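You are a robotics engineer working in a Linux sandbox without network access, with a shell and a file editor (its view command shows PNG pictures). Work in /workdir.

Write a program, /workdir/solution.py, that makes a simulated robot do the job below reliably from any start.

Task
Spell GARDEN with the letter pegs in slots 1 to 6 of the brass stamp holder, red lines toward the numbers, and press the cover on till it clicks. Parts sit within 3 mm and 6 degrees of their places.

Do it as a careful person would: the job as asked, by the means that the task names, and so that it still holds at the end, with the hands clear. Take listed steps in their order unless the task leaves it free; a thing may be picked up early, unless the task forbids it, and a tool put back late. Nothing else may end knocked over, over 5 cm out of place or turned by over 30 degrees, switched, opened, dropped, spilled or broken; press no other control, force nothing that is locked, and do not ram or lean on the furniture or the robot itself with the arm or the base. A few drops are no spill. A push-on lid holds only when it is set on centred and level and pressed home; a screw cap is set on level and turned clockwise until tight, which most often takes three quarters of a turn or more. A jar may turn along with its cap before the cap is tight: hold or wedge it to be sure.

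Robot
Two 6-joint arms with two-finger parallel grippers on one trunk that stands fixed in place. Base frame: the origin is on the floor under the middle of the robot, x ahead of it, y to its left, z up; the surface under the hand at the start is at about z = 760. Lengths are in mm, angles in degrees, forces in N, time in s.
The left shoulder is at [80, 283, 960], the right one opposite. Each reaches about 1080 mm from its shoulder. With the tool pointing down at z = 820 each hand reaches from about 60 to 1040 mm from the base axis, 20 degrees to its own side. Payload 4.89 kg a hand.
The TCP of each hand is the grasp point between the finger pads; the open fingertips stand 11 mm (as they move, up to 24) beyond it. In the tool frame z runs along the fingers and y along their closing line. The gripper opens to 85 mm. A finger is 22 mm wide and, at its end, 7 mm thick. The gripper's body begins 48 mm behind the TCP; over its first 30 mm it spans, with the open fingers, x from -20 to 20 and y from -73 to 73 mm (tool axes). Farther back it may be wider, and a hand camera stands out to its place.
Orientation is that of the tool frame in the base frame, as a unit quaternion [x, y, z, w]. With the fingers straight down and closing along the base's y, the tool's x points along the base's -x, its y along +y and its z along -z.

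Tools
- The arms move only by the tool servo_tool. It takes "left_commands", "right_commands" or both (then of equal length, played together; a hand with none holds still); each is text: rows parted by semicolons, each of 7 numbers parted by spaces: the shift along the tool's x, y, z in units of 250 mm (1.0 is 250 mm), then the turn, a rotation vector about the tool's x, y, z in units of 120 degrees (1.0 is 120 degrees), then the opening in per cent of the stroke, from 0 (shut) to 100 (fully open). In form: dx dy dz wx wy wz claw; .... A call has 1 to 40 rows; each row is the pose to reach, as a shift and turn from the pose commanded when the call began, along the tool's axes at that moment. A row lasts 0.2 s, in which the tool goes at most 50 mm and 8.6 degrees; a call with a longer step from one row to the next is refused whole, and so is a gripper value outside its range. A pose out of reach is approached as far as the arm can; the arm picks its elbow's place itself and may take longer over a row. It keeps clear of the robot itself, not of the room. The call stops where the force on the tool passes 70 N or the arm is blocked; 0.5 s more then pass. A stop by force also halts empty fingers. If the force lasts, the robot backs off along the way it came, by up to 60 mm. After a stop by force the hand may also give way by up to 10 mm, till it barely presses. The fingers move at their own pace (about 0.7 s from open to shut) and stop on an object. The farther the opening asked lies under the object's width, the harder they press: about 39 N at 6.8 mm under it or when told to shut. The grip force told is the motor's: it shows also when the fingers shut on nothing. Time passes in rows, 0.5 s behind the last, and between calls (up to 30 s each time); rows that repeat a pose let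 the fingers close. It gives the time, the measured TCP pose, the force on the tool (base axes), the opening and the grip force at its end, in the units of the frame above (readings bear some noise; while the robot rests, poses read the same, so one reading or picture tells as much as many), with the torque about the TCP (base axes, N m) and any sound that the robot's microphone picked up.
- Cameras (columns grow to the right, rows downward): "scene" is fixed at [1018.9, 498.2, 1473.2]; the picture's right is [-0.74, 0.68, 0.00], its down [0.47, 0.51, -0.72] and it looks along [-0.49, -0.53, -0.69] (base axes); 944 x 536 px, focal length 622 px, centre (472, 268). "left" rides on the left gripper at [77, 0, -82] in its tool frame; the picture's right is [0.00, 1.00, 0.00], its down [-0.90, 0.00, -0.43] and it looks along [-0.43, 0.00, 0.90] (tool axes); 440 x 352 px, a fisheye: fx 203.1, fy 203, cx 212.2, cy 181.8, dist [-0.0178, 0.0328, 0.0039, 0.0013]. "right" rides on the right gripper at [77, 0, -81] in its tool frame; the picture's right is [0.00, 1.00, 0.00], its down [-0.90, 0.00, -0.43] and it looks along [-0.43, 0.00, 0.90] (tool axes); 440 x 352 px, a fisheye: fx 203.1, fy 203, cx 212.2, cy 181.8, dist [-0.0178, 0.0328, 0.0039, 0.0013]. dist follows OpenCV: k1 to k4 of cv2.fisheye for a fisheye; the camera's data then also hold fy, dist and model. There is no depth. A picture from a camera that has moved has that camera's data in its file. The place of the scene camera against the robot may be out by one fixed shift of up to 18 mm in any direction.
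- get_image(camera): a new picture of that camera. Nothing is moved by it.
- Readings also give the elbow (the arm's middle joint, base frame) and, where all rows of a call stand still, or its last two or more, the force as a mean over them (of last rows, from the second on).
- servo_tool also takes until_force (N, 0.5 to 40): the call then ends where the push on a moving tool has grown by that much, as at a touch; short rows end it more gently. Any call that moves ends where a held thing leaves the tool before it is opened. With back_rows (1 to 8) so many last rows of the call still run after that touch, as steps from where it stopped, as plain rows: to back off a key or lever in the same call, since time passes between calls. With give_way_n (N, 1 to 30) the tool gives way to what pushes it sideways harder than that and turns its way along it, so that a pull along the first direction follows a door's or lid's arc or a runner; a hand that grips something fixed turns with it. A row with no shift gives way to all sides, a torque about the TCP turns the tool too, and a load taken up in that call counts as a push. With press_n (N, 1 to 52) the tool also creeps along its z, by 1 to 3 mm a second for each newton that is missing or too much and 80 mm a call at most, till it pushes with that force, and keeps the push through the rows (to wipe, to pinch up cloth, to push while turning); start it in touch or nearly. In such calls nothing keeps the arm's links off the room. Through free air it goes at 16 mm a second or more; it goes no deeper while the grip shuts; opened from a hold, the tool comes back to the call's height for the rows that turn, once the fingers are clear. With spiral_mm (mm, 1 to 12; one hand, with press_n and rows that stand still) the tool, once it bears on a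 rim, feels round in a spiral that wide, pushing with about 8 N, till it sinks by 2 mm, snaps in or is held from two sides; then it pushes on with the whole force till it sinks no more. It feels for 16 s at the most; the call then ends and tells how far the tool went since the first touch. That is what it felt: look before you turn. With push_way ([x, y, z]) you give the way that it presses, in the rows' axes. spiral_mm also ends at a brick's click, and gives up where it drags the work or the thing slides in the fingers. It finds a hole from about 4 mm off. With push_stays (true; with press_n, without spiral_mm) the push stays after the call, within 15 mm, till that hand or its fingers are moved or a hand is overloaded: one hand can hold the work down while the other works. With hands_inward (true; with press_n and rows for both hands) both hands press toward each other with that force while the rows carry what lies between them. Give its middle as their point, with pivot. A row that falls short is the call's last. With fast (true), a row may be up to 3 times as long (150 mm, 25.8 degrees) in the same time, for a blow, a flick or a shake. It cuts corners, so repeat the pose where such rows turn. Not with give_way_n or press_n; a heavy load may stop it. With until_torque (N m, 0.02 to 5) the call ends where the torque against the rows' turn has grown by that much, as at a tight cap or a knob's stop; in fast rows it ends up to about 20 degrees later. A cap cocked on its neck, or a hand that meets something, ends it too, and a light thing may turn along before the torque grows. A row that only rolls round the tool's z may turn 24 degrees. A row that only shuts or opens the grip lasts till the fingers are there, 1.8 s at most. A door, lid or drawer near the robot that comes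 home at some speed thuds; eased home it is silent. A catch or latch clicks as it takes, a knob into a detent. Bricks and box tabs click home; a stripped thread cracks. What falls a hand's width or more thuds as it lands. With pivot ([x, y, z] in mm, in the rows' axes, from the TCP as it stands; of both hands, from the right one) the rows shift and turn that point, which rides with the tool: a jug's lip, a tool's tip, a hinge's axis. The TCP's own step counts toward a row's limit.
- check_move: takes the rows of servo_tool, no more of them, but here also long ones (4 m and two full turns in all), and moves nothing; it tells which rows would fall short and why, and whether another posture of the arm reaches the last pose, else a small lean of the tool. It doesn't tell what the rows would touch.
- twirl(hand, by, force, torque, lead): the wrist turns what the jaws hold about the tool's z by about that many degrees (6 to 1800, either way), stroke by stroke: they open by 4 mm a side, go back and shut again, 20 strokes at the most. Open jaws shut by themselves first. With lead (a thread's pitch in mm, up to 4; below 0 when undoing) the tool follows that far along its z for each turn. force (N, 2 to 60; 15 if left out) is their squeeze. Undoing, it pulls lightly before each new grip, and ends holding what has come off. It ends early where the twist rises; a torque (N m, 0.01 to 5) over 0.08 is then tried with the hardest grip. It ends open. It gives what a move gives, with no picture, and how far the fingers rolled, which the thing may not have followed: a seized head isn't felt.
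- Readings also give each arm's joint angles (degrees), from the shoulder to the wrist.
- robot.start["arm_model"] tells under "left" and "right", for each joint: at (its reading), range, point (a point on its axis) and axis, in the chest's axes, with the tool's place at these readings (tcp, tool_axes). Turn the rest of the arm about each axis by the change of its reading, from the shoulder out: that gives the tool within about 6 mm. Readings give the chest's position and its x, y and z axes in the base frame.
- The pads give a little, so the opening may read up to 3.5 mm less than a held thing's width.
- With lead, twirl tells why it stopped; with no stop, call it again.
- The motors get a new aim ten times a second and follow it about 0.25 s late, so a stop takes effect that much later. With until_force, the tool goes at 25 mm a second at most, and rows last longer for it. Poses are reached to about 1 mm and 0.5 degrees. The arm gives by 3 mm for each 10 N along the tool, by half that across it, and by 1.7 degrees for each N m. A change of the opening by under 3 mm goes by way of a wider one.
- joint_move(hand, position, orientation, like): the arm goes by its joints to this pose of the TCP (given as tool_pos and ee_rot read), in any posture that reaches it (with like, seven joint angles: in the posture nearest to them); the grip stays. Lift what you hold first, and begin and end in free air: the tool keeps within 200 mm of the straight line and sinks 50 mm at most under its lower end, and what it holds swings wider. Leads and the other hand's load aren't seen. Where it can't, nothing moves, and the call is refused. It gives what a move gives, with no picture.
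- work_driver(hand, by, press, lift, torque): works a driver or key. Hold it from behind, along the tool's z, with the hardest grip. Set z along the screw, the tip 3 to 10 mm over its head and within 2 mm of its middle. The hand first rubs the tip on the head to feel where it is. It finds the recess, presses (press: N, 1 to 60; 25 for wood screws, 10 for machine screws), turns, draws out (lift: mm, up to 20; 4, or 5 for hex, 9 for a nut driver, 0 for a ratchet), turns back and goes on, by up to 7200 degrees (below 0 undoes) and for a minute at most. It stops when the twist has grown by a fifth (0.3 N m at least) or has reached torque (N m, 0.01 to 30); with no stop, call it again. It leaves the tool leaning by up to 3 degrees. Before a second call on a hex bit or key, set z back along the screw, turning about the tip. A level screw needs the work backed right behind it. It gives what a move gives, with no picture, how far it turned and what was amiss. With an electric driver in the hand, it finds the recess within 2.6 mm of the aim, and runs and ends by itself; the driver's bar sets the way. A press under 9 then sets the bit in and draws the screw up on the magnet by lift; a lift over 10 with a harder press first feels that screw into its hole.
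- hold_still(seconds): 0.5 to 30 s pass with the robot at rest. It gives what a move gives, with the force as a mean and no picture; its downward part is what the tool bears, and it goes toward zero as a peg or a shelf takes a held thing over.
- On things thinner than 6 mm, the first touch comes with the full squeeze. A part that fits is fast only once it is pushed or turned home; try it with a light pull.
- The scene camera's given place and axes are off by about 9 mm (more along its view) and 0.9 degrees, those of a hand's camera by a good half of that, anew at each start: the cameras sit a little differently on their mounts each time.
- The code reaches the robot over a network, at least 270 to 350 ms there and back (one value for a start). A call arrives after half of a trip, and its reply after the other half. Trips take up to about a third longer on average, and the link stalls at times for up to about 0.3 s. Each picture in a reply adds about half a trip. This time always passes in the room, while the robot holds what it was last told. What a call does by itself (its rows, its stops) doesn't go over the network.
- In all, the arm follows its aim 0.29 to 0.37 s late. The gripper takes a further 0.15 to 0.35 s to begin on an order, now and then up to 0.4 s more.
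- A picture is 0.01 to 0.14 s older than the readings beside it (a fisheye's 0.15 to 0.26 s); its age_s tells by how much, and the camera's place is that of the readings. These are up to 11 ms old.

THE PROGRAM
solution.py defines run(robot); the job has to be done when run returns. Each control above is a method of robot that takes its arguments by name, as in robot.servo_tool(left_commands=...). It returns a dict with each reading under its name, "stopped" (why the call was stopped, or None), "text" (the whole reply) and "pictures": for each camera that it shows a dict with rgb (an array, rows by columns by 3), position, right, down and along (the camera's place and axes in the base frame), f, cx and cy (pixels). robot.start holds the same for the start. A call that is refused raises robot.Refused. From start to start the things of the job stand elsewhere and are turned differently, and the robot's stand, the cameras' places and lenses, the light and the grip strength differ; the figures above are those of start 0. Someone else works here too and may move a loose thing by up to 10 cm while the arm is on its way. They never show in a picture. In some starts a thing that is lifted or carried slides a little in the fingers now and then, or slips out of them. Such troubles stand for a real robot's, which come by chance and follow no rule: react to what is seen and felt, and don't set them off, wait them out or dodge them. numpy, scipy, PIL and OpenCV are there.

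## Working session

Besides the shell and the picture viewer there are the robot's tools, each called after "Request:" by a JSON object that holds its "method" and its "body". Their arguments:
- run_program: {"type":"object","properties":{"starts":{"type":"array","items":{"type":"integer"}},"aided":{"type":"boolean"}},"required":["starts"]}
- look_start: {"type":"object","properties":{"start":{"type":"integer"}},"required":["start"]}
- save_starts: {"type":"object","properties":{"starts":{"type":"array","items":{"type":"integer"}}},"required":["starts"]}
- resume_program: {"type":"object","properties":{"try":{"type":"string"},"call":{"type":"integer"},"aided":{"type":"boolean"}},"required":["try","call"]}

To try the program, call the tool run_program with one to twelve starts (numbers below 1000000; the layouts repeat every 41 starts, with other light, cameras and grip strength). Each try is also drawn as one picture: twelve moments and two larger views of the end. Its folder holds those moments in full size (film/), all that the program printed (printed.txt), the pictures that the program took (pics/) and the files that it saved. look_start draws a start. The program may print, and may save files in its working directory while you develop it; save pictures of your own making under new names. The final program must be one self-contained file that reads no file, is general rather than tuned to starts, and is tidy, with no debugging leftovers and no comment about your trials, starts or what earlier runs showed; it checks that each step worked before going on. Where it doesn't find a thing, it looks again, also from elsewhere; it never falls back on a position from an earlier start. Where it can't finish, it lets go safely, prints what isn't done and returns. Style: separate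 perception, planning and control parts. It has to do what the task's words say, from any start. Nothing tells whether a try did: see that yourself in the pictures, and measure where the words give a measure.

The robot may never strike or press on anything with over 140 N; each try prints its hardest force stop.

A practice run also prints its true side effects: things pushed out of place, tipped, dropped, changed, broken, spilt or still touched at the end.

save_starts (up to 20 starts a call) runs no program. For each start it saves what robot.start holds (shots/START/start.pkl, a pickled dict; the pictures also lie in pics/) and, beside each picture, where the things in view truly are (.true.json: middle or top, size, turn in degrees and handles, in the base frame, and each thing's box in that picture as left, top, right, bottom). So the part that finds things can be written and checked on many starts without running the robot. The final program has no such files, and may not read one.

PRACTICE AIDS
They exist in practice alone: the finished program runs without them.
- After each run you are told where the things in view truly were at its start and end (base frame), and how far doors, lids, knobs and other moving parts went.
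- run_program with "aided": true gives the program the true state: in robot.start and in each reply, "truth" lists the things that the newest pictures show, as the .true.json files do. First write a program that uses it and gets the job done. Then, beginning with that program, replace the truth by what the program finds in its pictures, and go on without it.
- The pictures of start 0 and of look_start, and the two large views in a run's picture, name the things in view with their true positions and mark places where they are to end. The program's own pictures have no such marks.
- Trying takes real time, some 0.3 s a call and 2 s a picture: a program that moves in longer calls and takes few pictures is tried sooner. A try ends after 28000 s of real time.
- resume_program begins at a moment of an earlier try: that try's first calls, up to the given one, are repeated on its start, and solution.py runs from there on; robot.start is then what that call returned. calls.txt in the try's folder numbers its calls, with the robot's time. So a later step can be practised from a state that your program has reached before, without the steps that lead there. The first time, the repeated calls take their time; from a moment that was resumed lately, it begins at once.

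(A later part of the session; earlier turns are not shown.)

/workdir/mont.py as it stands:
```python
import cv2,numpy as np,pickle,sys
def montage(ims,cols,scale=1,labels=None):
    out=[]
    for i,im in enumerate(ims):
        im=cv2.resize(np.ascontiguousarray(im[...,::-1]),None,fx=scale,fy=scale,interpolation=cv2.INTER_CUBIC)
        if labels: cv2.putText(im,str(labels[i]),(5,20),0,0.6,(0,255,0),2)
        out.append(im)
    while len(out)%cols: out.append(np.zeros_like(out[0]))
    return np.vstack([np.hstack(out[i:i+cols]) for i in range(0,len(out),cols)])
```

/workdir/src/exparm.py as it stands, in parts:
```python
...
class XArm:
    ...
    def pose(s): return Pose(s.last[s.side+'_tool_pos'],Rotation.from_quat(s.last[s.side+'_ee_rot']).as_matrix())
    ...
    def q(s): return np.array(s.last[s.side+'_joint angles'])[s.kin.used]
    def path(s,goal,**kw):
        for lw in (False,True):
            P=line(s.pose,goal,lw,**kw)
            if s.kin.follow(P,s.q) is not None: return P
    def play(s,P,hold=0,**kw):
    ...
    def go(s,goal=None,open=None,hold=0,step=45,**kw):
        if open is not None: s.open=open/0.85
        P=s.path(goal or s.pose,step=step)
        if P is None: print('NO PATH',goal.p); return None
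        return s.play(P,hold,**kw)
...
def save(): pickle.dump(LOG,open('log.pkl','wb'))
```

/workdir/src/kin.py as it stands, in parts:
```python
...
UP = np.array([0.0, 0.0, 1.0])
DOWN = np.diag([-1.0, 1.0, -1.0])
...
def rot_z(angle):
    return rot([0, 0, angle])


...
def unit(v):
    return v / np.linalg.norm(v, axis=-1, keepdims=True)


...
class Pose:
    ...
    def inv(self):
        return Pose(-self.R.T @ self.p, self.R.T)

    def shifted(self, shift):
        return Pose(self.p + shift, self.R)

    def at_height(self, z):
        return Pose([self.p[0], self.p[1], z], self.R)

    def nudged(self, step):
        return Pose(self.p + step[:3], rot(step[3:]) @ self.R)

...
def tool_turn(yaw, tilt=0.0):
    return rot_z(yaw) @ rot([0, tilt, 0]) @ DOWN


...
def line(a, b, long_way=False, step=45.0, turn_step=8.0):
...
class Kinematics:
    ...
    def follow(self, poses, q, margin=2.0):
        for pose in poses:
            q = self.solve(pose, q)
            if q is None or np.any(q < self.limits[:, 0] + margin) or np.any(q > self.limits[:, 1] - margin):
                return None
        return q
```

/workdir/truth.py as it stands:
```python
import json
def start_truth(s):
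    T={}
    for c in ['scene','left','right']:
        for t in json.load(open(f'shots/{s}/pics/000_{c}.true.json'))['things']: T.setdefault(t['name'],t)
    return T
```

View /workdir/tmp/a.png

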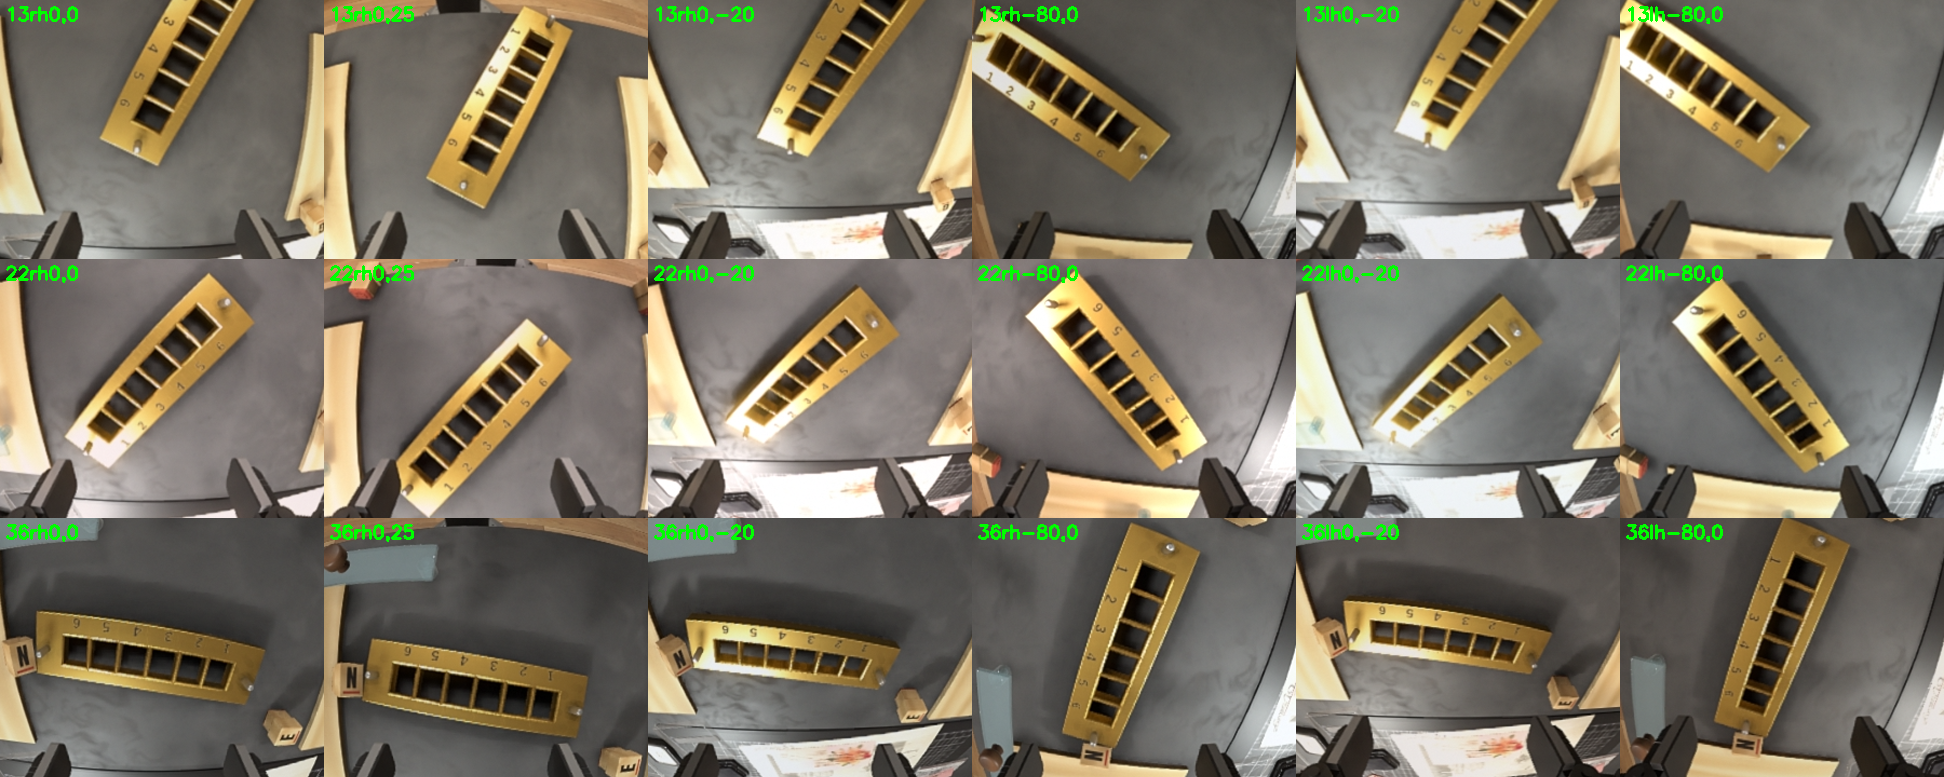

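```bash
cd /workdir; cat > lab.py <<'E'
"""offline helpers"""
import sys,pickle; sys.path.insert(0,'src')
from kin import *
from truth import start_truth
from mont import montage
from scipy.optimize import least_squares
np.set_printoptions(precision=2,suppress=True,linewidth=160)
def pic_pose(pic):
    u,_,vt=np.linalg.svd(np.array([pic['right'],pic['down'],pic['along']]).T); return Pose(pic['position'],u@vt)
class XCam:
    def __init__(s,pic,tool):
        s.mount=tool.inv()@pic_pose(pic); s.f=np.array([pic['f'],pic['fy']]); s.c=np.array([pic['cx'],pic['cy']]); s.k=pic['dist']
    def pixels(s,q):
        r=np.hypot(q[...,0],q[...,1])+1e-9; t=np.arctan2(r,q[...,2]); t2=t*t
        d=t*(1+t2*(s.k[0]+t2*(s.k[1]+t2*(s.k[2]+t2*s.k[3]))))
        return q[...,:2]*(d/r)[...,None]*s.f+s.c
class XView:
    def __init__(s,l,cam):
        s.cam=cam; s.tool=Pose(*l['pose']); s.rgb=l['pic']['rgb'].astype(np.float32); s.tag=l['tag']; s.side=l['side']; s.grey=s.rgb.mean(2)
    @property
    def eye(s): return s.tool@s.cam.mount
    def project(s,P,mount=None):
        e=s.tool@(mount or s.cam.mount); return s.cam.pixels((P-e.p)@e.R)
    def flat(s,pose,w,h,res,img=None):
        u=(np.arange(int(w*res))+.5)/res-w/2; v=-((np.arange(int(h*res))+.5)/res-h/2)
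        P=pose.p+u[None,:,None]*pose.R[:,0]+v[:,None,None]*pose.R[:,1]
        m=s.project(P).astype(np.float32)
        return cv2.remap(s.rgb if img is None else img,m[...,0],m[...,1],cv2.INTER_CUBIC)
def sample(img,uv):
    sh=uv.shape[:-1]; uv=uv.reshape(sh[0],-1,2).astype(np.float32)
    return cv2.remap(img,uv[...,0],uv[...,1],cv2.INTER_LINEAR).reshape(sh+img.shape[2:])
def load(run):
    L=pickle.load(open(f'runs/{run}/log.pkl','rb')); cams={}
    for l in L:
        if l['side'] not in cams and l['side']!='scene': cams[l['side']]=XCam(l['pic'],Pose(*l['pose']))
    return [XView(l,cams[l['side']]) for l in L if l['side']!='scene'],cams
def u8(a): return np.clip(a,0,255).astype(np.uint8)
E
cat > t2.py <<'E'
from lab import *
def model(d):
    L,Wp,Wm,pitch,sx,sy,zs=d   # origin: slot row centre, top face
    P=[];N=[]
    def seg(a,b,n,k):
        for t in (np.arange(k)+.5)/k: P.append(np.array(a)*(1-t)+np.array(b)*t); N.append(n)
    seg([-84,Wp,0],[84,Wp,0],[0,1,0],30); seg([-84,-Wm,0],[84,-Wm,0],[0,-1,0],30)
    for s in(-1,1): seg([s*L,-26,0],[s*L,17,0],[s,0,0],12)
    for i in range(6):
        c=(i-2.5)*pitch
        for s in (-1,1):
            seg([c+s*sx,-8,zs],[c+s*sx,8,zs],[-s,0,0],4); seg([c-6,s*sy,zs],[c+6,s*sy,zs],[0,-s,0],4)
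    return np.array(P),np.array(N,float)
def measure(v,P,N,reach):
    uv=v.project(P); T=np.cross(N,UP); t=unit(v.project(P+T)-uv); n=np.c_[-t[:,1],t[:,0]]
    n*=np.sign(np.sum(n*(v.project(P+N)-uv),1))[:,None]
    s=np.arange(-reach,reach+.01,.25)
    pts=uv[:,None]+s[None,:,None]*n[:,None]
    g=v.grey**1.5
    pr=sample(g,pts-.5*n[:,None])-sample(g,pts+.5*n[:,None])
    k=pr.argmax(1); ok=(k>0)&(k<len(s)-1)&(pr.max(1)>50)&(uv[:,1]>4)&(uv[:,1]<215)
    w=np.clip(pr-0.6*pr.max(1,keepdims=True),0,None)*(np.abs(s[None]-s[k][:,None])<1.6); off=(w*s).sum(1)/(w.sum(1)+1e-9)
    return uv+off[:,None]*n,n,ok
out={}
for s in [0,13,22,36]:
    V,cams=load(f'006_start{s}'); T=start_truth(s)['stamp holder']
    if s==13: T['centre']=[566,92,777]
    for side in cams:
        W=[v for v in V if v.side==side and v.tag[0]=='h']
        H0=Pose(T['centre'],rot_z(T['yaw'])).at_height(775)@Pose([0,4,0])
        d0=np.array([88,21,29,22,9.5,11.5,-1.])
        # per-view coarse shift
        P,N=model(d0); x=np.zeros(17); M0=cams[side].mount
        def unpack(x): return M0.nudged(x[:6]),H0.nudged(np.r_[x[6:9],0,0,x[9]]),d0+x[10:]
        own=[]
        for v in W:
            best=max(((np.minimum(sample(v.grey,v.project(H0.shifted([dx,dy,0])(P-N))[None])-sample(v.grey,v.project(H0.shifted([dx,dy,0])(P+N))[None]),40).sum(),dx,dy) for dx in range(-12,13) for dy in range(-12,13)))
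            own.append(H0.shifted([best[1],best[2],0]))
        for it,reach in enumerate([4,3,2.5,2,2]):
            M,H,d=unpack(x); cams[side].mount=M; P,N=model(d)
            ms=[measure(v,(own[i] if it==0 else H)(P),N@H.R.T,reach) for i,v in enumerate(W)]
            def f(x):
                M,H,d=unpack(x); P=H(model(d)[0])
                return np.concatenate([np.sum((v.project(P,M)-uv)*n,1)[ok] for v,(uv,n,ok) in zip(W,ms)]+[x[:3]/5,x[3:6]/.5,[(d[0]-88)*0,(d[3]-22)*0,(d[1]-21)*5]])
            o=least_squares(f,x,loss='cauchy',f_scale=.5); x=o.x
        M,H,d=unpack(x); cams[side].mount=M; out[s,side]=M.p,M.R
        print(s,side,'mount',x[:6],'H',x[6:10],'z',H.p[2].round(2),'d',d,'rms',np.median(np.abs(o.fun)).round(2))
pickle.dump(out,open('tmp/mounts.pkl','wb'))
E
time python3 t2.py
```

```text
0 right mount [-0.45 -1.73 -4.27 -0.44 -0.26 -0.5 ] H [-1.26  0.16  4.96  0.19] z 779.96 d [86.42 22.04 27.94 21.66  9.35 11.14 -0.78] rms 0.13
0 left mount [-0.99  2.18 -1.32  0.24 -0.11 -0.12] H [-1.08  0.36  3.88  0.14] z 778.88 d [86.78 22.01 28.02 21.77  9.5  11.25 -1.05] rms 0.14
13 right mount [-0.32 -3.06  5.98 -0.16 -0.1   0.5 ] H [-0.16 -1.21  4.69 -0.19] z 779.69 d [87.8  22.2  27.26 21.83  9.66 12.18 -0.31] rms 0.18
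13 left mount [-4.15  4.08  4.95 -0.06 -0.76 -0.4 ] H [-0.26 -0.93  4.43 -0.36] z 779.43 d [88.12 22.24 27.43 21.94  9.6  12.19 -0.69] rms 0.2
22 right mount [-3.12  0.83  0.85 -0.42 -0.39  0.65] H [0.94 0.93 4.12 0.23] z 779.12 d [88.46 22.06 27.95 22.03  9.8  11.68 -0.06] rms 0.2
22 left mount [ 1.02  3.86 -0.26 -0.18  0.02 -0.05] H [0.83 0.85 4.72 0.53] z 779.72 d [87.48 21.82 27.56 21.81  9.68 11.63 -0.54] rms 0.18
36 right mount [ 3.39  2.08  9.74 -0.49  0.34 -0.18] H [-0.35 -0.06  5.39  0.12] z 780.39 d [87.75 22.09 28.23 22.02  9.79 11.61 -0.93] rms 0.18
36 left mount [-6.09  0.53  0.14 -0.23  0.35 -0.17] H [-0.22  0.03  4.1  -0.  ] z 779.1 d [89.35 22.58 28.75 22.41  9.88 11.8  -0.78] rms 0.18
real	0m5.955s
user	0m10.301s
sys	0m0.127s
```

```bash
cd /workdir; sed -i 's/^LOG=\[\]/LOG=[]\nimport builtins\ndef print(*a):\n    with open("notes.txt","a") as f: builtins.print(*a,file=f)/' src/exparm.py
cat src/kin.py src/exparm.py > solution.py; cat >> solution.py <<'E'
np.set_printoptions(precision=2,suppress=True)
def run(robot):
    try: run2(robot)
    finally: save()
def run2(robot):
    T={t['name']:t for t in robot.start['truth']}
    R=XArm(robot,'right'); L=XArm(robot,'left')
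    def snap(A,tag,cam=None):
        r=A.snap(tag,cam)
        for t in r['truth']: T[t['name']]=t
    def pose(n): return Pose(T[n]['centre'],rot_z(T[n]['yaw']))
    def fine(A,g):
        A.go(g,hold=1)
        for k in range(2):
            if np.linalg.norm((A.pose.p-g.p)[:2])>0.5: A.go(g,hold=1)
    def choose(A,a,b):
        best=None
        for flip in (0,180):
            F=Pose([0,0,0],tool_turn(flip))
            q=A.q; p=A.pose; tot=0
            for g in (a@F,b@F):
                for lw in (False,True):
                    P=line(p,g,lw); q2=A.kin.follow(P,q)
                    if q2 is not None: break
                if q2 is None: tot=1e9; break
                q=q2;p=g;tot+=len(P)
            if best is None or tot<best[0]: best=(tot,F)
        return best[1]
    R.go(Pose([500,-450,1000],DOWN))
    for A,letters in ((L,'gade'),(R,'rn')):
        for c in letters:
            n=f'letter {c} peg'; i='garden'.index(c)
            slot=lambda: (pose('stamp holder')@Pose([(i-2.5)*22,3,0])).at_height(797+10)
            grip=lambda: pose(n).at_height(T[n]['foot_top_z'][1]+10)
            F=choose(A,grip().shifted([0,0,50]),slot().shifted([0,0,50]))
            A.go((grip()@F).shifted([0,0,45]),open=36); snap(A,c+'hover')
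            fine(A,(grip()@F).shifted([0,0,20])); snap(A,c+'near')
            A.go(grip()@F,hold=1); snap(A,c+'down')
            A.go(open=15); snap(A,c+'shut')
            A.go(A.pose.at_height(870)); 
            A.go((slot()@F).at_height(870)); snap(A,c+'held')
            fine(A,(slot()@F).shifted([0,0,25])); snap(A,c+'over')
            r=A.go((slot()@F).shifted([0,0,-3]),until_force=6)
            if A.pose.p[2]>slot().p[2]+3:
                r=A.play([A.pose]*3,press_n=12,spiral_mm=4)
            snap(A,c+'in'); print(T[n],T['stamp holder'])
            A.go(open=34); A.go(A.pose.at_height(870))
        if A is L: A.go(Pose([500,450,1000],DOWN))
    A=R; n='clear cover'
    grip=lambda: pose(n).at_height(T[n]['foot_top_z'][1]+12)@Pose([0,0,0],rot_z(90))
    slot=lambda: (pose('stamp holder')@Pose([0,3,0],rot_z(90))).at_height(830+12)
    F=choose(A,grip().shifted([0,0,50]),slot().shifted([0,0,50]))
    A.go((grip()@F).shifted([0,0,60]),open=45); snap(A,'chover')
    fine(A,(grip()@F).shifted([0,0,20])); snap(A,'cnear')
    A.go(grip()@F,hold=1); snap(A,'cdown')
    A.go(open=5); snap(A,'cshut')
    A.go(A.pose.at_height(900)); snap(A,'clift'); print(T[n])
    A.go((slot()@F).at_height(900)); snap(A,'cheld')
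    fine(A,(slot()@F).shifted([0,0,22])); snap(A,'cover');  print(T[n],T['stamp holder'])
    r=A.go((slot()@F).shifted([0,0,-5]),until_force=5); snap(A,'ctouch');  print(T[n],T['stamp holder'])
    r=A.go(A.pose.shifted([0,0,-20]),until_force=35,step=2); snap(A,'cpress');  print(T[n],T['stamp holder'])
    A.go(open=45); A.go(A.pose.at_height(900)); snap(A,'cend'); snap(A,'end','scene'); print(T)
E
```

```text
(no output)
```

Request:
{"method": "run_program", "body": {"starts": [7,1], "aided": true}}

```text
start 7: the program ran to its end; ended at 212 s after 154 calls; force stops 0; side effects: none; picture: runs/007_start7/film.png
truly, at the start (base frame, mm): stamp holder middle [683.0, -79.0, 777.0], turned 52.0 degrees; letter g peg middle [616.0, 246.0, 786.0], turned 17.0 degrees; letter a peg middle [753.0, 97.0, 786.0], turned -122.0 degrees; letter r peg middle [575.0, -250.0, 786.0], turned 30.0 degrees; letter d peg middle [615.0, 122.0, 786.0], turned -143.0 degrees; letter e peg middle [794.0, 213.0, 786.0], turned -27.0 degrees; letter n peg middle [766.0, -337.0, 786.0], turned -34.0 degrees; clear cover middle [720.0, -299.0, 793.0], turned -89.0 degrees; letter t peg middle [690.0, 195.0, 786.0], turned -10.0 degrees; letter b peg middle [620.0, -301.0, 786.0], turned 94.0 degrees; letter s peg middle [750.0, 156.0, 786.0], turned 171.0 degrees; second letter board middle [675.0, -299.0, 764.0], turned -89.0 degrees; first letter board middle [693.0, 163.0, 764.0], turned -94.0 degrees; ink pad lid middle [914.0, -328.0, 766.0], turned -4.0 degrees; square acrylic block middle [852.0, -222.0, 770.0], turned -77.0 degrees; long lettering stamp middle [852.0, -222.0, 764.0], turned 103.0 degrees
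truly, at the end (base frame, mm): stamp holder middle [680.0, -79.0, 777.0], turned 52.0 degrees; letter g peg middle [644.0, -120.0, 779.0], turned 52.0 degrees; letter a peg middle [657.0, -103.0, 779.0], turned 52.0 degrees; letter r peg middle [670.0, -86.0, 779.0], turned 52.0 degrees; letter d peg middle [684.0, -68.0, 779.0], turned 53.0 degrees; letter e peg middle [698.0, -51.0, 779.0], turned 52.0 degrees; letter n peg middle [711.0, -34.0, 779.0], turned 52.0 degrees; clear cover middle [677.0, -77.0, 805.0], turned 52.0 degrees; letter b peg middle [620.0, -301.0, 786.0], turned 94.0 degrees; second letter board middle [675.0, -299.0, 764.0], turned -89.0 degrees; square acrylic block middle [852.0, -222.0, 770.0], turned -77.0 degrees; long lettering stamp middle [852.0, -222.0, 764.0], turned 103.0 degrees; letter s peg middle [750.0, 156.0, 786.0], turned 171.0 degrees; first letter board middle [693.0, 163.0, 764.0], turned -94.0 degrees; pink ledger card middle [915.0, -17.0, 763.0], turned -82.0 degrees; letter t peg middle [690.0, 195.0, 786.0], turned -10.0 degrees

start 1: the program ran to its end; ended at 219 s after 152 calls; force stops 0; side effects: none; picture: runs/007_start1/film.png
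truly, at the start (base frame, mm): stamp holder middle [626.0, 8.0, 777.0], turned 173.0 degrees; letter g peg middle [587.0, 297.0, 786.0], turned 111.0 degrees; letter a peg middle [548.0, 264.0, 786.0], turned -88.0 degrees; letter r peg middle [537.0, -250.0, 786.0], turned -9.0 degrees; letter d peg middle [551.0, 146.0, 786.0], turned 0.0 degrees; letter e peg middle [677.0, 303.0, 786.0], turned 103.0 degrees; letter n peg middle [725.0, -266.0, 786.0], turned -143.0 degrees; clear cover middle [597.0, -353.0, 789.0], turned 156.0 degrees; letter t peg middle [621.0, 234.0, 786.0], turned -1.0 degrees; first letter board middle [628.0, 203.0, 764.0], turned -85.0 degrees; letter s peg middle [686.0, 205.0, 786.0], turned 180.0 degrees; letter b peg middle [575.0, -240.0, 786.0], turned 93.0 degrees; second letter board middle [630.0, -240.0, 764.0], turned -90.0 degrees; square acrylic block middle [802.0, -172.0, 770.0], turned -77.0 degrees; long lettering stamp middle [802.0, -172.0, 764.0], turned 103.0 degrees; ink pad lid middle [864.0, -278.0, 766.0], turned -4.0 degrees
truly, at the end (base frame, mm): stamp holder middle [626.0, 8.0, 777.0], turned 173.0 degrees; letter g peg middle [680.0, -1.0, 779.0], turned 173.0 degrees; letter a peg middle [658.0, 1.0, 779.0], turned 173.0 degrees; letter r peg middle [637.0, 4.0, 779.0], turned 173.0 degrees; letter d peg middle [641.0, 164.0, 786.0], turned -42.0 degrees; letter e peg middle [593.0, 9.0, 779.0], turned 173.0 degrees; letter n peg middle [571.0, 12.0, 779.0], turned 173.0 degrees; clear cover middle [628.0, 7.0, 813.0], turned 172.0 degrees; letter s peg middle [686.0, 205.0, 786.0], turned 180.0 degrees; first letter board middle [628.0, 203.0, 764.0], turned -85.0 degrees; letter t peg middle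 [621.0, 234.0, 786.0], turned -1.0 degrees; letter b peg middle [575.0, -240.0, 786.0], turned 93.0 degrees; pink ledger card middle [866.0, 33.0, 763.0], turned -82.0 degrees; second letter board middle [630.0, -240.0, 764.0], turned -90.0 degrees; square acrylic block middle [802.0, -172.0, 770.0], turned -77.0 degrees; long lettering stamp middle [802.0, -172.0, 764.0], turned 103.0 degrees
```

```bash
cd /workdir; grep -v snap runs/007_start7/notes.txt | sed 's/ real.*//; s/stop None//' | cut -c1-330 | awk 'NR<26 || NR>72'
```

```text
right n 4 t 1.6 p [ 494.9 -447.4  998.5] err [-5.1  2.6 -1.5] [ 0.11 -0.23  0.  ] F [-0.5, 0.3, -0.3] w 85.1 0.1 
left n 5 t 3.6 p [616.1 246.2 861.3] err [0.1 0.2 1.3] [ 0.15 -0.21 -0.2 ] F [-0.3, -1.4, 0.8] w 36.4 0.0 
left n 2 t 5.4 p [615.5 245.5 833.9] err [-0.5 -0.5 -1.1] [-0.26  0.19  0.25] F [0.0, 0.4, -0.6] w 36.4 0.1 
left n 2 t 6.8 p [616.1 246.2 834.3] err [ 0.1  0.2 -0.7] [ 0.02 -0.11 -0.2 ] F [0.0, 0.3, 0.4] w 36.4 0.1 
left n 2 t 8.7 p [614.5 246.2 815.5] err [-1.5  0.2  0.5] [0.11 0.02 0.36] F [-0.4, 0.2, 0.0] w 36.4 0.1 
left n 1 t 10.9 p [614.5 246.2 815.6] err [0.  0.  0.1] [ 0.  0. -0.] F [-0.2, 0.9, 0.5] w 25.9 23.6 
left n 2 t 12.8 p [615.1 245.5 867.8] err [ 0.6 -0.7 -2.2] [-0.02  0.11  0.  ] F [1.1, 1.0, 0.3] w 25.9 23.6 
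left n 9 t 15.6 p [ 645.5 -120.8  870.2] err [-1.27 -0.31  0.2 ] [ 0.    0.   -0.05] F [0.4, -0.5, -0.2] w 25.9 23.9 
left n 2 t 17.5 p [ 647.7 -120.1  833. ] err [0.93 0.39 1.  ] [-0.05  0.1  -0.05] F [-0.7, 1.5, 0.7] w 25.9 23.8 
left n 2 t 18.8 p [ 646.3 -120.3  833. ] err [-0.47  0.19  1.  ] [-0.05  0.1  -0.05] F [-0.1, -0.4, 0.3] w 25.9 23.4 
left n 2 t 20.2 p [ 646.9 -121.1  831.9] err [ 0.13 -0.61 -0.1 ] [ 0.3  -0.36 -0.05] F [-0.4, 0.6, 0.2] w 25.9 24.0 
left n 1 t 23.0 p [ 646.8 -121.4  808.3] err [ 0.03 -0.91  4.3 ] [-0.05  0.1  -0.15] F [0.2, 0.2, 0.1] w 25.9 23.9 stop stopped in row 1 (left hand): the force on the tool changed by as much as was asked; the commanded pose now lies on the row's line, as far along as the tool got
   >> ["stopped in row 1 (left hand): the force on the tool changed by as much as was asked; the commanded pose now lies on the row's line, as far along as the tool got"]
{'name': 'letter g peg', 'centre': [647.0, -121.0, 779.0], 'size': [21.0, 26.0, 37.0], 'yaw': 52.0, 'tilt': 0, 'foot_top_z': [761.0, 798.0]} {'name': 'stamp holder', 'centre': [683.0, -79.0, 777.0], 'size': [176.0, 50.0, 35.0], 'yaw': 52.0, 'tilt': 0, 'foot_top_z': [760.0, 795.0]}
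left n 1 t 25.1 p [ 647.6 -120.7  809.6] err [0.8 0.7 1.3] [ 0.  0. -0.] F [-0.1, 0.0, 0.0] w 33.9 0.1 
left n 2 t 26.4 p [ 647.7 -119.6  870.7] err [0.1 1.1 0.7] [ 0.  0. -0.] F [0.9, -0.2, 0.3] w 33.9 0.1 
left n 6 t 28.6 p [752.7  99.6 859.1] err [-0.3  2.6 -0.9] [-0.46 -0.12 -0.1 ] F [-0.5, -0.3, -0.2] w 36.0 0.0 
left n 2 t 30.5 p [754.4  95.  834.2] err [ 1.4 -2.  -0.8] [0.51 0.02 0.31] F [0.6, -0.1, 0.1] w 36.0 0.0 
left n 2 t 31.8 p [752.5  96.8 835.2] err [-0.5 -0.2  0.2] [-0.31  0.09 -0.26] F [0.4, -0.5, -1.5] w 36.0 0.0 
left n 2 t 33.2 p [752.3  96.4 834.4] err [-0.7 -0.6 -0.6] [0.51 0.02 0.31] F [0.5, -0.4, -0.1] w 36.0 0.0 
left n 2 t 35.2 p [752.5  97.6 814.6] err [-0.5  0.6 -0.4] [-0.31  0.09 -0.26] F [-0.2, -0.7, -0.5] w 36.0 0.0 
left n 1 t 37.5 p [752.5  97.6 814.8] err [0.  0.  0.2] [ 0.06 -0.1   0.  ] F [0.6, -0.5, 0.2] w 26.2 23.8 
left n 2 t 39.4 p [752.7  96.7 869.8] err [ 0.2 -0.9 -0.2] [ 0.05  0.16 -0.  ] F [-0.7, 0.6, 0.3] w 25.8 23.9 
left n 19 t 44.1 p [679.  -61.5 870.4] err [-0.57  0.02  0.44] [ 0.04 -0.19  0.11] F [-0.2, 0.2, 0.2] w 25.8 23.4 
left n 5 t 46.1 p [ 660.1 -102.3  869.3] err [-0.22  0.86 -0.7 ] [-0.36 -0.3  -0.05] F [0.8, 0.1, -0.2] w 25.8 24.0 
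right n 2 t 131.1 p [ 578.3 -248.6  869.5] err [ 2.8  0.3 -0.5] [ 0.  0. -0.] F [-0.1, 0.8, 0.4] w 26.2 23.3 
right n 5 t 133.1 p [671.3 -85.1 870.1] err [-2.56  0.72  0.1 ] [ 0.1   0.05 -0.41] F [-0.1, 0.3, 0.0] w 26.2 23.3 
right n 2 t 134.9 p [673.7 -87.4 831.5] err [-0.16 -1.58 -0.5 ] [ 0.1   0.05 -0.05] F [0.4, 0.2, -0.4] w 26.0 23.2 
right n 2 t 136.3 p [673.7 -85.8 831.7] err [-0.16  0.02 -0.3 ] [ 0.1   0.05 -0.05] F [0.5, 0.2, -0.4] w 26.0 22.7 
right n 1 t 138.6 p [674.6 -85.2 820.6] err [ 0.74  0.62 16.6 ] [ 0.31 -0.11  0.1 ] F [0.9, -0.5, -0.3] w 26.0 22.8 stop stopped in row 1 (right hand): the force on the tool changed by as much as was asked; the commanded pose now lies on the row's line, as far along as the tool got
   >> ["stopped in row 1 (right hand): the force on the tool changed by as much as was asked; the commanded pose now lies on the row's line, as far along as the tool got"]
right n 3 t 146.6 p [671.5 -85.4 807.9] err [ -3.1  -0.2 -12.7] [-0.72 -0.61 -0.56] F [0.8, -0.3, 1.5] w 26.0 22.4 stop stopped in row 3 (right hand): it sank and bears again, or is held from two sides; the commanded pose is now the measured one
   >> ['the right tool went since the first touch: [-3.1, 0.0, -12.5]', 'stopped in row 3 (right hand): it sank and bears again, or is held from two sides; the commanded pose is now the measured one']
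{'name': 'letter r peg', 'centre': [671.0, -86.0, 779.0], 'size': [21.0, 26.0, 37.0], 'yaw': 51.0, 'tilt': 0, 'foot_top_z': [761.0, 798.0]} {'name': 'stamp holder', 'centre': [680.0, -79.0, 777.0], 'size': [176.0, 50.0, 35.0], 'yaw': 52.0, 'tilt': 0, 'foot_top_z': [760.0, 795.0]}
right n 1 t 148.5 p [671.5 -85.4 807.9] err [0. 0. 0.] [0. 0. 0.] F [-0.1, 1.4, 0.6] w 33.9 0.1 
right n 2 t 149.8 p [674.3 -85.3 868.2] err [ 2.8  0.1 -1.8] [0. 0. 0.] F [0.1, -0.2, -0.4] w 33.9 0.0 
right n 11 t 153.0 p [ 763.5 -339.4  859. ] err [-2.5 -2.4 -1. ] [ 0.07  0.22 -0.08] F [-0.3, 0.2, -0.4] w 35.9 0.1 
right n 2 t 154.9 p [ 767.4 -336.5  835. ] err [1.4 0.5 0. ] [-0.08  0.14  0.03] F [-0.5, -0.9, 0.3] w 35.9 0.0 
right n 2 t 156.2 p [ 765.4 -336.7  836.4] err [-0.6  0.3  1.4] [-0.06 -0.58  0.03] F [0.5, -0.8, -0.2] w 35.9 0.1 
right n 2 t 157.6 p [ 765.5 -336.8  836.4] err [-0.5  0.2  1.4] [-0.08  0.14  0.03] F [0.3, -0.3, -0.1] w 35.9 0.1 
right n 2 t 159.5 p [ 765.8 -336.9  815.1] err [-0.2  0.1  0.1] [0.03 0.11 0.03] F [-0.8, 0.8, 0.0] w 35.9 0.1 
right n 1 t 161.6 p [ 765.7 -336.9  815.1] err [-0.1  0.   0. ] [-0. -0.  0.] F [0.5, -0.7, 0.2] w 26.0 23.4 
right n 2 t 163.6 p [ 765.  -333.3  871.4] err [-0.7  3.6  1.4] [-0. -0.  0.] F [0.4, 0.6, -0.1] w 26.0 23.6 
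right n 11 t 166.8 p [713.5 -36.3 867.7] err [ 2.   -2.49 -2.3 ] [ 0.2  -0.16 -0.15] F [0.4, 0.1, 0.2] w 26.0 24.2 
right n 2 t 168.7 p [710.4 -34.7 829.8] err [-1.1  -0.89 -2.2 ] [-0.15  0.05  0.21] F [0.1, 0.2, 0.2] w 26.0 23.5 
right n 2 t 170.0 p [712.3 -33.1 833.3] err [0.8  0.71 1.3 ] [-0.05  0.1  -0.3 ] F [0.0, 0.2, 0.2] w 26.0 23.7 
right n 2 t 171.4 p [710.4 -33.4 833.1] err [-1.1   0.41  1.1 ] [-0.05  0.1   0.21] F [-0.1, -0.2, -1.0] w 26.0 23.8 
right n 1 t 174.3 p [710.7 -33.6 808.1] err [-0.8   0.21  4.1 ] [-0.11 -0.31  0.1 ] F [1.9, -1.7, 0.5] w 26.0 23.5 stop stopped in row 1 (right hand): the force on the tool changed by as much as was asked; the commanded pose now lies on the row's line, as far along as the tool got
   >> ["stopped in row 1 (right hand): the force on the tool changed by as much as was asked; the commanded pose now lies on the row's line, as far along as the tool got"]
{'name': 'letter n peg', 'centre': [711.0, -34.0, 779.0], 'size': [21.0, 26.0, 37.0], 'yaw': 52.0, 'tilt': 0, 'foot_top_z': [761.0, 798.0]} {'name': 'stamp holder', 'centre': [680.0, -79.0, 777.0], 'size': [176.0, 50.0, 35.0], 'yaw': 52.0, 'tilt': 0, 'foot_top_z': [760.0, 795.0]}
right n 1 t 176.4 p [710.1 -32.9 807.9] err [-0.6  0.7 -0.2] [0.31 0.41 0.  ] F [0.1, -0.9, -1.0] w 33.7 0.1 
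right n 2 t 177.7 p [710.2 -32.9 871.3] err [0.1 0.  1.3] [ 0.05 -0.1  -0.  ] F [0.4, 0.9, 0.3] w 33.7 0.1 
right n 7 t 180.1 p [ 718.5 -299.1  890.6] err [-1.5 -0.1  0.6] [ 0.11  0.12 -0.43] F [0.0, 0.0, 0.0] w 45.4 0.0 
right n 2 t 182.0 p [ 721.9 -300.4  850.6] err [ 1.9 -1.4  0.6] [-0.46 -0.23  0.15] F [-0.2, -0.3, 0.0] w 44.8 0.1 
right n 2 t 183.4 p [ 720.3 -298.4  849.5] err [ 0.3  0.6 -0.5] [-0.12  0.11  0.15] F [0.7, 0.6, 0.4] w 44.8 0.0 
right n 2 t 184.7 p [ 719.7 -299.   849.5] err [-0.3  0.  -0.5] [ 0.23 -0.23  0.15] F [-0.2, -0.1, 0.1] w 45.2 0.1 
right n 2 t 186.6 p [ 719.6 -299.3  829.9] err [-0.4 -0.3 -0.1] [-0.12  0.11 -0.31] F [-0.5, 0.9, -0.3] w 44.8 0.0 
right n 1 t 188.9 p [ 719.6 -299.3  830.1] err [0.  0.  0.2] [-0. -0.  0.] F [-0.6, -0.6, 0.9] w 24.0 24.0 
right n 2 t 190.8 p [ 718.9 -301.   899.5] err [-0.7 -1.7 -0.5] [-0. -0.  0.] F [-0.2, -1.3, -1.7] w 24.0 23.5 
{'name': 'clear cover', 'centre': [719.0, -301.0, 862.0], 'size': [174.0, 34.0, 50.0], 'yaw': -89.0, 'tilt': 0, 'foot_top_z': [837.0, 887.0]}
right n 18 t 195.8 p [679.1 -76.6 902. ] err [1.46 0.55 2.  ] [ 0.29 -0.22 -0.07] F [0.1, 0.2, -0.5] w 24.0 23.7 
right n 2 t 197.7 p [677.6 -78.5 864. ] err [-0.04 -1.35  0.  ] [-0.07  0.15 -0.07] F [-0.2, -0.1, -0.6] w 24.0 23.4 
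right n 2 t 199.1 p [676.9 -76.1 864. ] err [-0.74  1.05  0.  ] [-0.07  0.15  0.44] F [-0.4, 0.1, 0.7] w 24.0 23.7 
right n 2 t 200.4 p [677.8 -77.1 863.7] err [ 0.16  0.05 -0.3 ] [-0.07  0.15 -0.07] F [0.6, -0.7, -0.2] w 24.0 24.2 
{'name': 'clear cover', 'centre': [677.0, -77.0, 827.0], 'size': [174.0, 34.0, 50.0], 'yaw': 52.0, 'tilt': 0, 'foot_top_z': [801.0, 852.0]} {'name': 'stamp holder', 'centre': [680.0, -79.0, 777.0], 'size': [176.0, 50.0, 35.0], 'yaw': 52.0, 'tilt': 0, 'foot_top_z': [760.0, 795.0]}
right n 1 t 203.2 p [677.6 -77.4 842.3] err [-0.04 -0.25  5.3 ] [ 0.11 -0.04 -0.17] F [0.1, 0.0, 0.0] w 24.0 23.4 stop stopped in row 1 (right hand): the force on the tool changed by as much as was asked; the commanded pose now lies on the row's line, as far along as the tool got
{'name': 'clear cover', 'centre': [677.0, -77.0, 805.0], 'size': [174.0, 34.0, 50.0], 'yaw': 52.0, 'tilt': 0, 'foot_top_z': [780.0, 830.0]} {'name': 'stamp holder', 'centre': [680.0, -79.0, 777.0], 'size': [176.0, 50.0, 35.0], 'yaw': 52.0, 'tilt': 0, 'foot_top_z': [760.0, 795.0]}
right n 10 t 206.7 p [678.  -77.5 835.4] err [ 0.4 -0.1 13.1] [-0.29 -0.14 -0.  ] F [-8.4, -7.1, 26.8] w 24.0 23.8 
   >> []
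{'name': 'clear cover', 'centre': [677.0, -77.0, 805.0], 'size': [174.0, 34.0, 50.0], 'yaw': 52.0, 'tilt': 0, 'foot_top_z': [780.0, 830.0]} {'name': 'stamp holder', 'centre': [680.0, -79.0, 777.0], 'size': [176.0, 50.0, 35.0], 'yaw': 52.0, 'tilt': 0, 'foot_top_z': [760.0, 795.0]}
right n 1 t 209.2 p [678.5 -76.8 834.8] err [ 0.5  0.7 -0.6] [-0.  0.  0.] F [-0.1, -0.1, 1.0] w 45.6 0.0 
right n 2 t 210.5 p [677.5 -76.3 887.1] err [ -1.    0.5 -12.9] [0.4 0.1 0. ] F [0.5, -0.4, 0.1] w 45.6 0.0 
{'stamp holder': {'name': 'stamp holder', 'centre': [680.0, -79.0, 777.0], 'size': [176.0, 50.0, 35.0], 'yaw': 52.0, 'tilt': 0, 'foot_top_z': [760.0, 795.0]}, 'letter g peg': {'name': 'letter g peg', 'centre': [644.0, -120.0, 779.0], 'size': [21.0, 26.0, 37.0], 'yaw': 52.0, 'tilt': 0, 'foot_top_z': [761.0, 798.0]}, 'letter a peg
```

```bash
cd /workdir; grep -n -i "click\|sound\|heard" runs/007_start*/notes.txt | cut -c1-400; grep -v snap runs/007_start1/notes.txt | sed 's/ real.*//; s/stop None//; s/stop stopped.*/STOP/' | cut -c1-200 | grep -n -A14 "p \[55[01]\.. 14" | head -24;  grep -v snap runs/007_start1/notes.txt | sed 's/ real.*//; s/stop None//; s/stop stopped.*/STOP/' | cut -c1-200 | tail -20
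python3 -c "
from mont import *
L=pickle.load(open('runs/007_start7/log.pkl','rb'))
L=[l for l in L if l['tag'] in 'ahover anear adown ashut aheld eover ein nover chover cdown clift cheld cover ctouch cend'.split()]
cv2.imwrite('tmp/a.png',montage([l['pic']['rgb'] for l in L],4,1.1,[l['tag'] for l in L]))
"
```

```text
runs/007_start7/notes.txt:163:   >> ['heard: snap', "stopped in row 1 (right hand): the force on the tool changed by as much as was asked; the commanded pose now lies on the row's line, as far along as the tool got"]
34:left n 4 t 70.7 p [551.3 148.7 861.1] err [0.3 2.7 1.1] [ 0.34  0.23 -0.23] F [0.0, -0.2, -0.4] w 36.0 0.0 
35:left n 2 t 72.6 p [550.5 144.1 833.7] err [-0.5 -1.9 -1.3] [-0.23  0.11  0.34] F [-0.1, 0.3, -0.9] w 36.0 0.1 
36:left n 2 t 74.0 p [551.3 145.3 835. ] err [ 0.3 -0.7  0. ] [-0.23 -0.34 -0.23] F [0.2, -0.7, 0.8] w 36.0 0.0 
37:left n 2 t 75.3 p [550.5 145.9 834.8] err [-0.5 -0.1 -0.2] [0.34 0.23 0.34] F [0.2, -0.7, -0.5] w 36.0 0.1 
38-left n 3 t 77.3 p [621.1 162.8 814.4] err [ 1.1 -3.2 -0.6] [-0.23  0.11 -0.23] F [0.1, -0.1, 0.8] w 36.0 0.0 
39-left n 1 t 79.6 p [621.  162.7 814.5] err [-0.1 -0.1  0.1] [-0.   -0.11  0.  ] F [0.3, -0.2, -0.8] w 15.1 0.1 
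40-left n 2 t 81.5 p [619.6 163.7 871.6] err [-1.4  1.   1.6] [0. 0. 0.] F [0.0, -0.2, -0.3] w 15.1 0.1 
41-left n 19 t 86.2 p [615.6  29.  868. ] err [ 0.22  1.18 -2.22] [0.28 0.05 0.02] F [-0.6, -0.2, 0.4] w 15.1 0.1 
42-left n 3 t 87.8 p [616.6   5.2 870. ] err [ 1.88 -1.16  0.  ] [-0.23  0.01 -0.11] F [-0.3, 0.2, 0.3] w 15.1 0.1 
43-left n 2 t 89.6 p [614.9   7.9 833.3] err [0.18 1.54 1.3 ] [-0.02 -0.34  0.23] F [-0.7, 0.0, -0.4] w 15.1 0.1 
44-left n 2 t 91.0 p [614.1   6.  831.4] err [-0.62 -0.36 -0.6 ] [-0.1   0.24 -0.22] F [0.1, 0.1, 0.3] w 15.1 0.0 
45-left n 2 t 92.3 p [615.2   6.1 831.4] err [ 0.48 -0.26 -0.6 ] [-0.1   0.24 -0.22] F [-0.5, -0.8, -0.8] w 15.1 0.0 
46-left n 1 t 94.8 p [615.1   8.6 804.1] err [0.38 2.24 0.1 ] [ 0.34 -0.14  0.23] F [0.0, 0.7, 2.4] w 14.8 0.0 
47-   >> []
48-{'name': 'letter d peg', 'centre': [641.0, 164.0, 786.0], 'size': [21.0, 26.0, 37.0], 'yaw': -42.0, 'tilt': 0, 'foot_top_z': [768.0, 805.0]} {'name': 'stamp holder', 'centre': [626.0, 8.0, 777.0], 'si
49-left n 1 t 96.8 p [615.    8.5 804.1] err [-0.1 -0.1  0. ] [-0. -0.  0.] F [0.1, -0.2, -0.3] w 34.0 0.0 
50-left n 2 t 98.2 p [614.2   6.6 870.3] err [-0.8 -1.9  0.3] [-0. -0.  0.] F [-0.1, 0.5, -0.7] w 34.0 0.0 
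51-left n 9 t 101.0 p [675.4 302.1 858.8] err [-1.6 -0.9 -1.2] [0.   0.   0.07] F [-0.5, -0.1, 0.5] w 36.3 0.0 
right n 2 t 191.3 p [ 596.8 -352.1  850.9] err [-0.2  0.9 -0.1] [ 0.1   0.06 -0.08] F [0.0, 0.0, 0.6] w 45.4 0.0 
right n 2 t 192.6 p [ 598.1 -353.2  849.9] err [ 1.1 -0.2 -1.1] [ 0.1   0.06 -0.08] F [-1.0, -1.1, 0.7] w 45.4 0.0 
right n 2 t 194.0 p [ 597.1 -353.2  850.7] err [ 0.1 -0.2 -0.3] [ 0.1   0.06 -0.08] F [-0.2, 0.9, -0.7] w 45.4 0.1 
right n 2 t 195.9 p [ 597.4 -354.3  831.4] err [ 0.4 -1.3  0.4] [-0.22  0.13  0.17] F [-0.7, -0.1, 0.0] w 45.4 0.1 
right n 1 t 197.9 p [ 597.4 -354.2  831.4] err [0.  0.1 0. ] [-0.1  -0.06  0.16] F [-0.5, -0.6, 0.4] w 24.2 23.1 
right n 2 t 199.8 p [ 594.1 -352.7  901.9] err [-3.3  1.5  1.9] [-0. -0. -0.] F [-0.1, -0.7, -0.8] w 24.2 22.5 
{'name': 'clear cover', 'centre': [594.0, -352.0, 860.0], 'size': [174.0, 34.0, 50.0], 'yaw': 156.0, 'tilt': 3, 'foot_top_z': [830.0, 890.0]}
right n 8 t 203.7 p [629.6   3.1 899.9] err [ 3.97 -1.92 -0.1 ] [ 0.3  -0.34 -0.22] F [0.0, -0.6, -1.2] w 24.2 22.9 
right n 2 t 205.6 p [626.8   5.5 864.7] err [1.17 0.48 0.7 ] [-0.33 -0.14  0.27] F [0.7, -0.3, 1.4] w 24.2 23.0 
right n 2 t 206.9 p [626.    5.3 864.1] err [0.37 0.28 0.1 ] [ 0.07 -0.25 -0.22] F [2.4, -0.2, 0.9] w 24.2 23.4 
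{'name': 'clear cover', 'centre': [626.0, 7.0, 822.0], 'size': [174.0, 34.0, 50.0], 'yaw': 172.0, 'tilt': 2, 'foot_top_z': [794.0, 850.0]} {'name': 'stamp holder', 'centre': [626.0, 8.0, 777.0], 'size
right n 1 t 208.8 p [626.    5.4 861.1] err [ 0.37  0.38 24.1 ] [ 0.    0.   -0.22] F [1.9, 0.0, 0.8] w 24.2 22.7 STOP
   >> ["stopped in row 1 (right hand): the force on the tool changed by as much as was asked; the commanded pose now lies on the row's line, as far along as the tool got"]
{'name': 'clear cover', 'centre': [626.0, 7.0, 819.0], 'size': [174.0, 34.0, 50.0], 'yaw': 172.0, 'tilt': 1, 'foot_top_z': [793.0, 846.0]} {'name': 'stamp holder', 'centre': [626.0, 8.0, 777.0], 'size
right n 10 t 212.2 p [629.2   5.3 853.6] err [ 3.2 -0.1 12.5] [ 0.28 -0.67 -0.  ] F [6.7, -0.3, 26.1] w 24.2 23.0 
   >> []
{'name': 'clear cover', 'centre': [628.0, 7.0, 813.0], 'size': [174.0, 34.0, 50.0], 'yaw': 172.0, 'tilt': 5, 'foot_top_z': [780.0, 846.0]} {'name': 'stamp holder', 'centre': [626.0, 8.0, 777.0], 'size
right n 1 t 216.2 p [629.4   6.2 853.5] err [ 0.2  0.9 -0.1] [-0.01  1.06  0.  ] F [0.7, -0.9, 0.1] w 44.8 0.1 
right n 2 t 217.6 p [624.6   5.3 887.3] err [ -4.8  -0.9 -12.7] [-0. -0.  0.] F [-1.6, -0.1, 0.3] w 44.8 0.0 
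{'stamp holder': {'name': 'stamp holder', 'centre': [626.0, 8.0, 777.0], 'size': [176.0, 50.0, 35.0], 'yaw': 173.0, 'tilt': 0, 'foot_top_z': [760.0, 795.0]}, 'letter g peg': {'name': 'letter g peg', '
```

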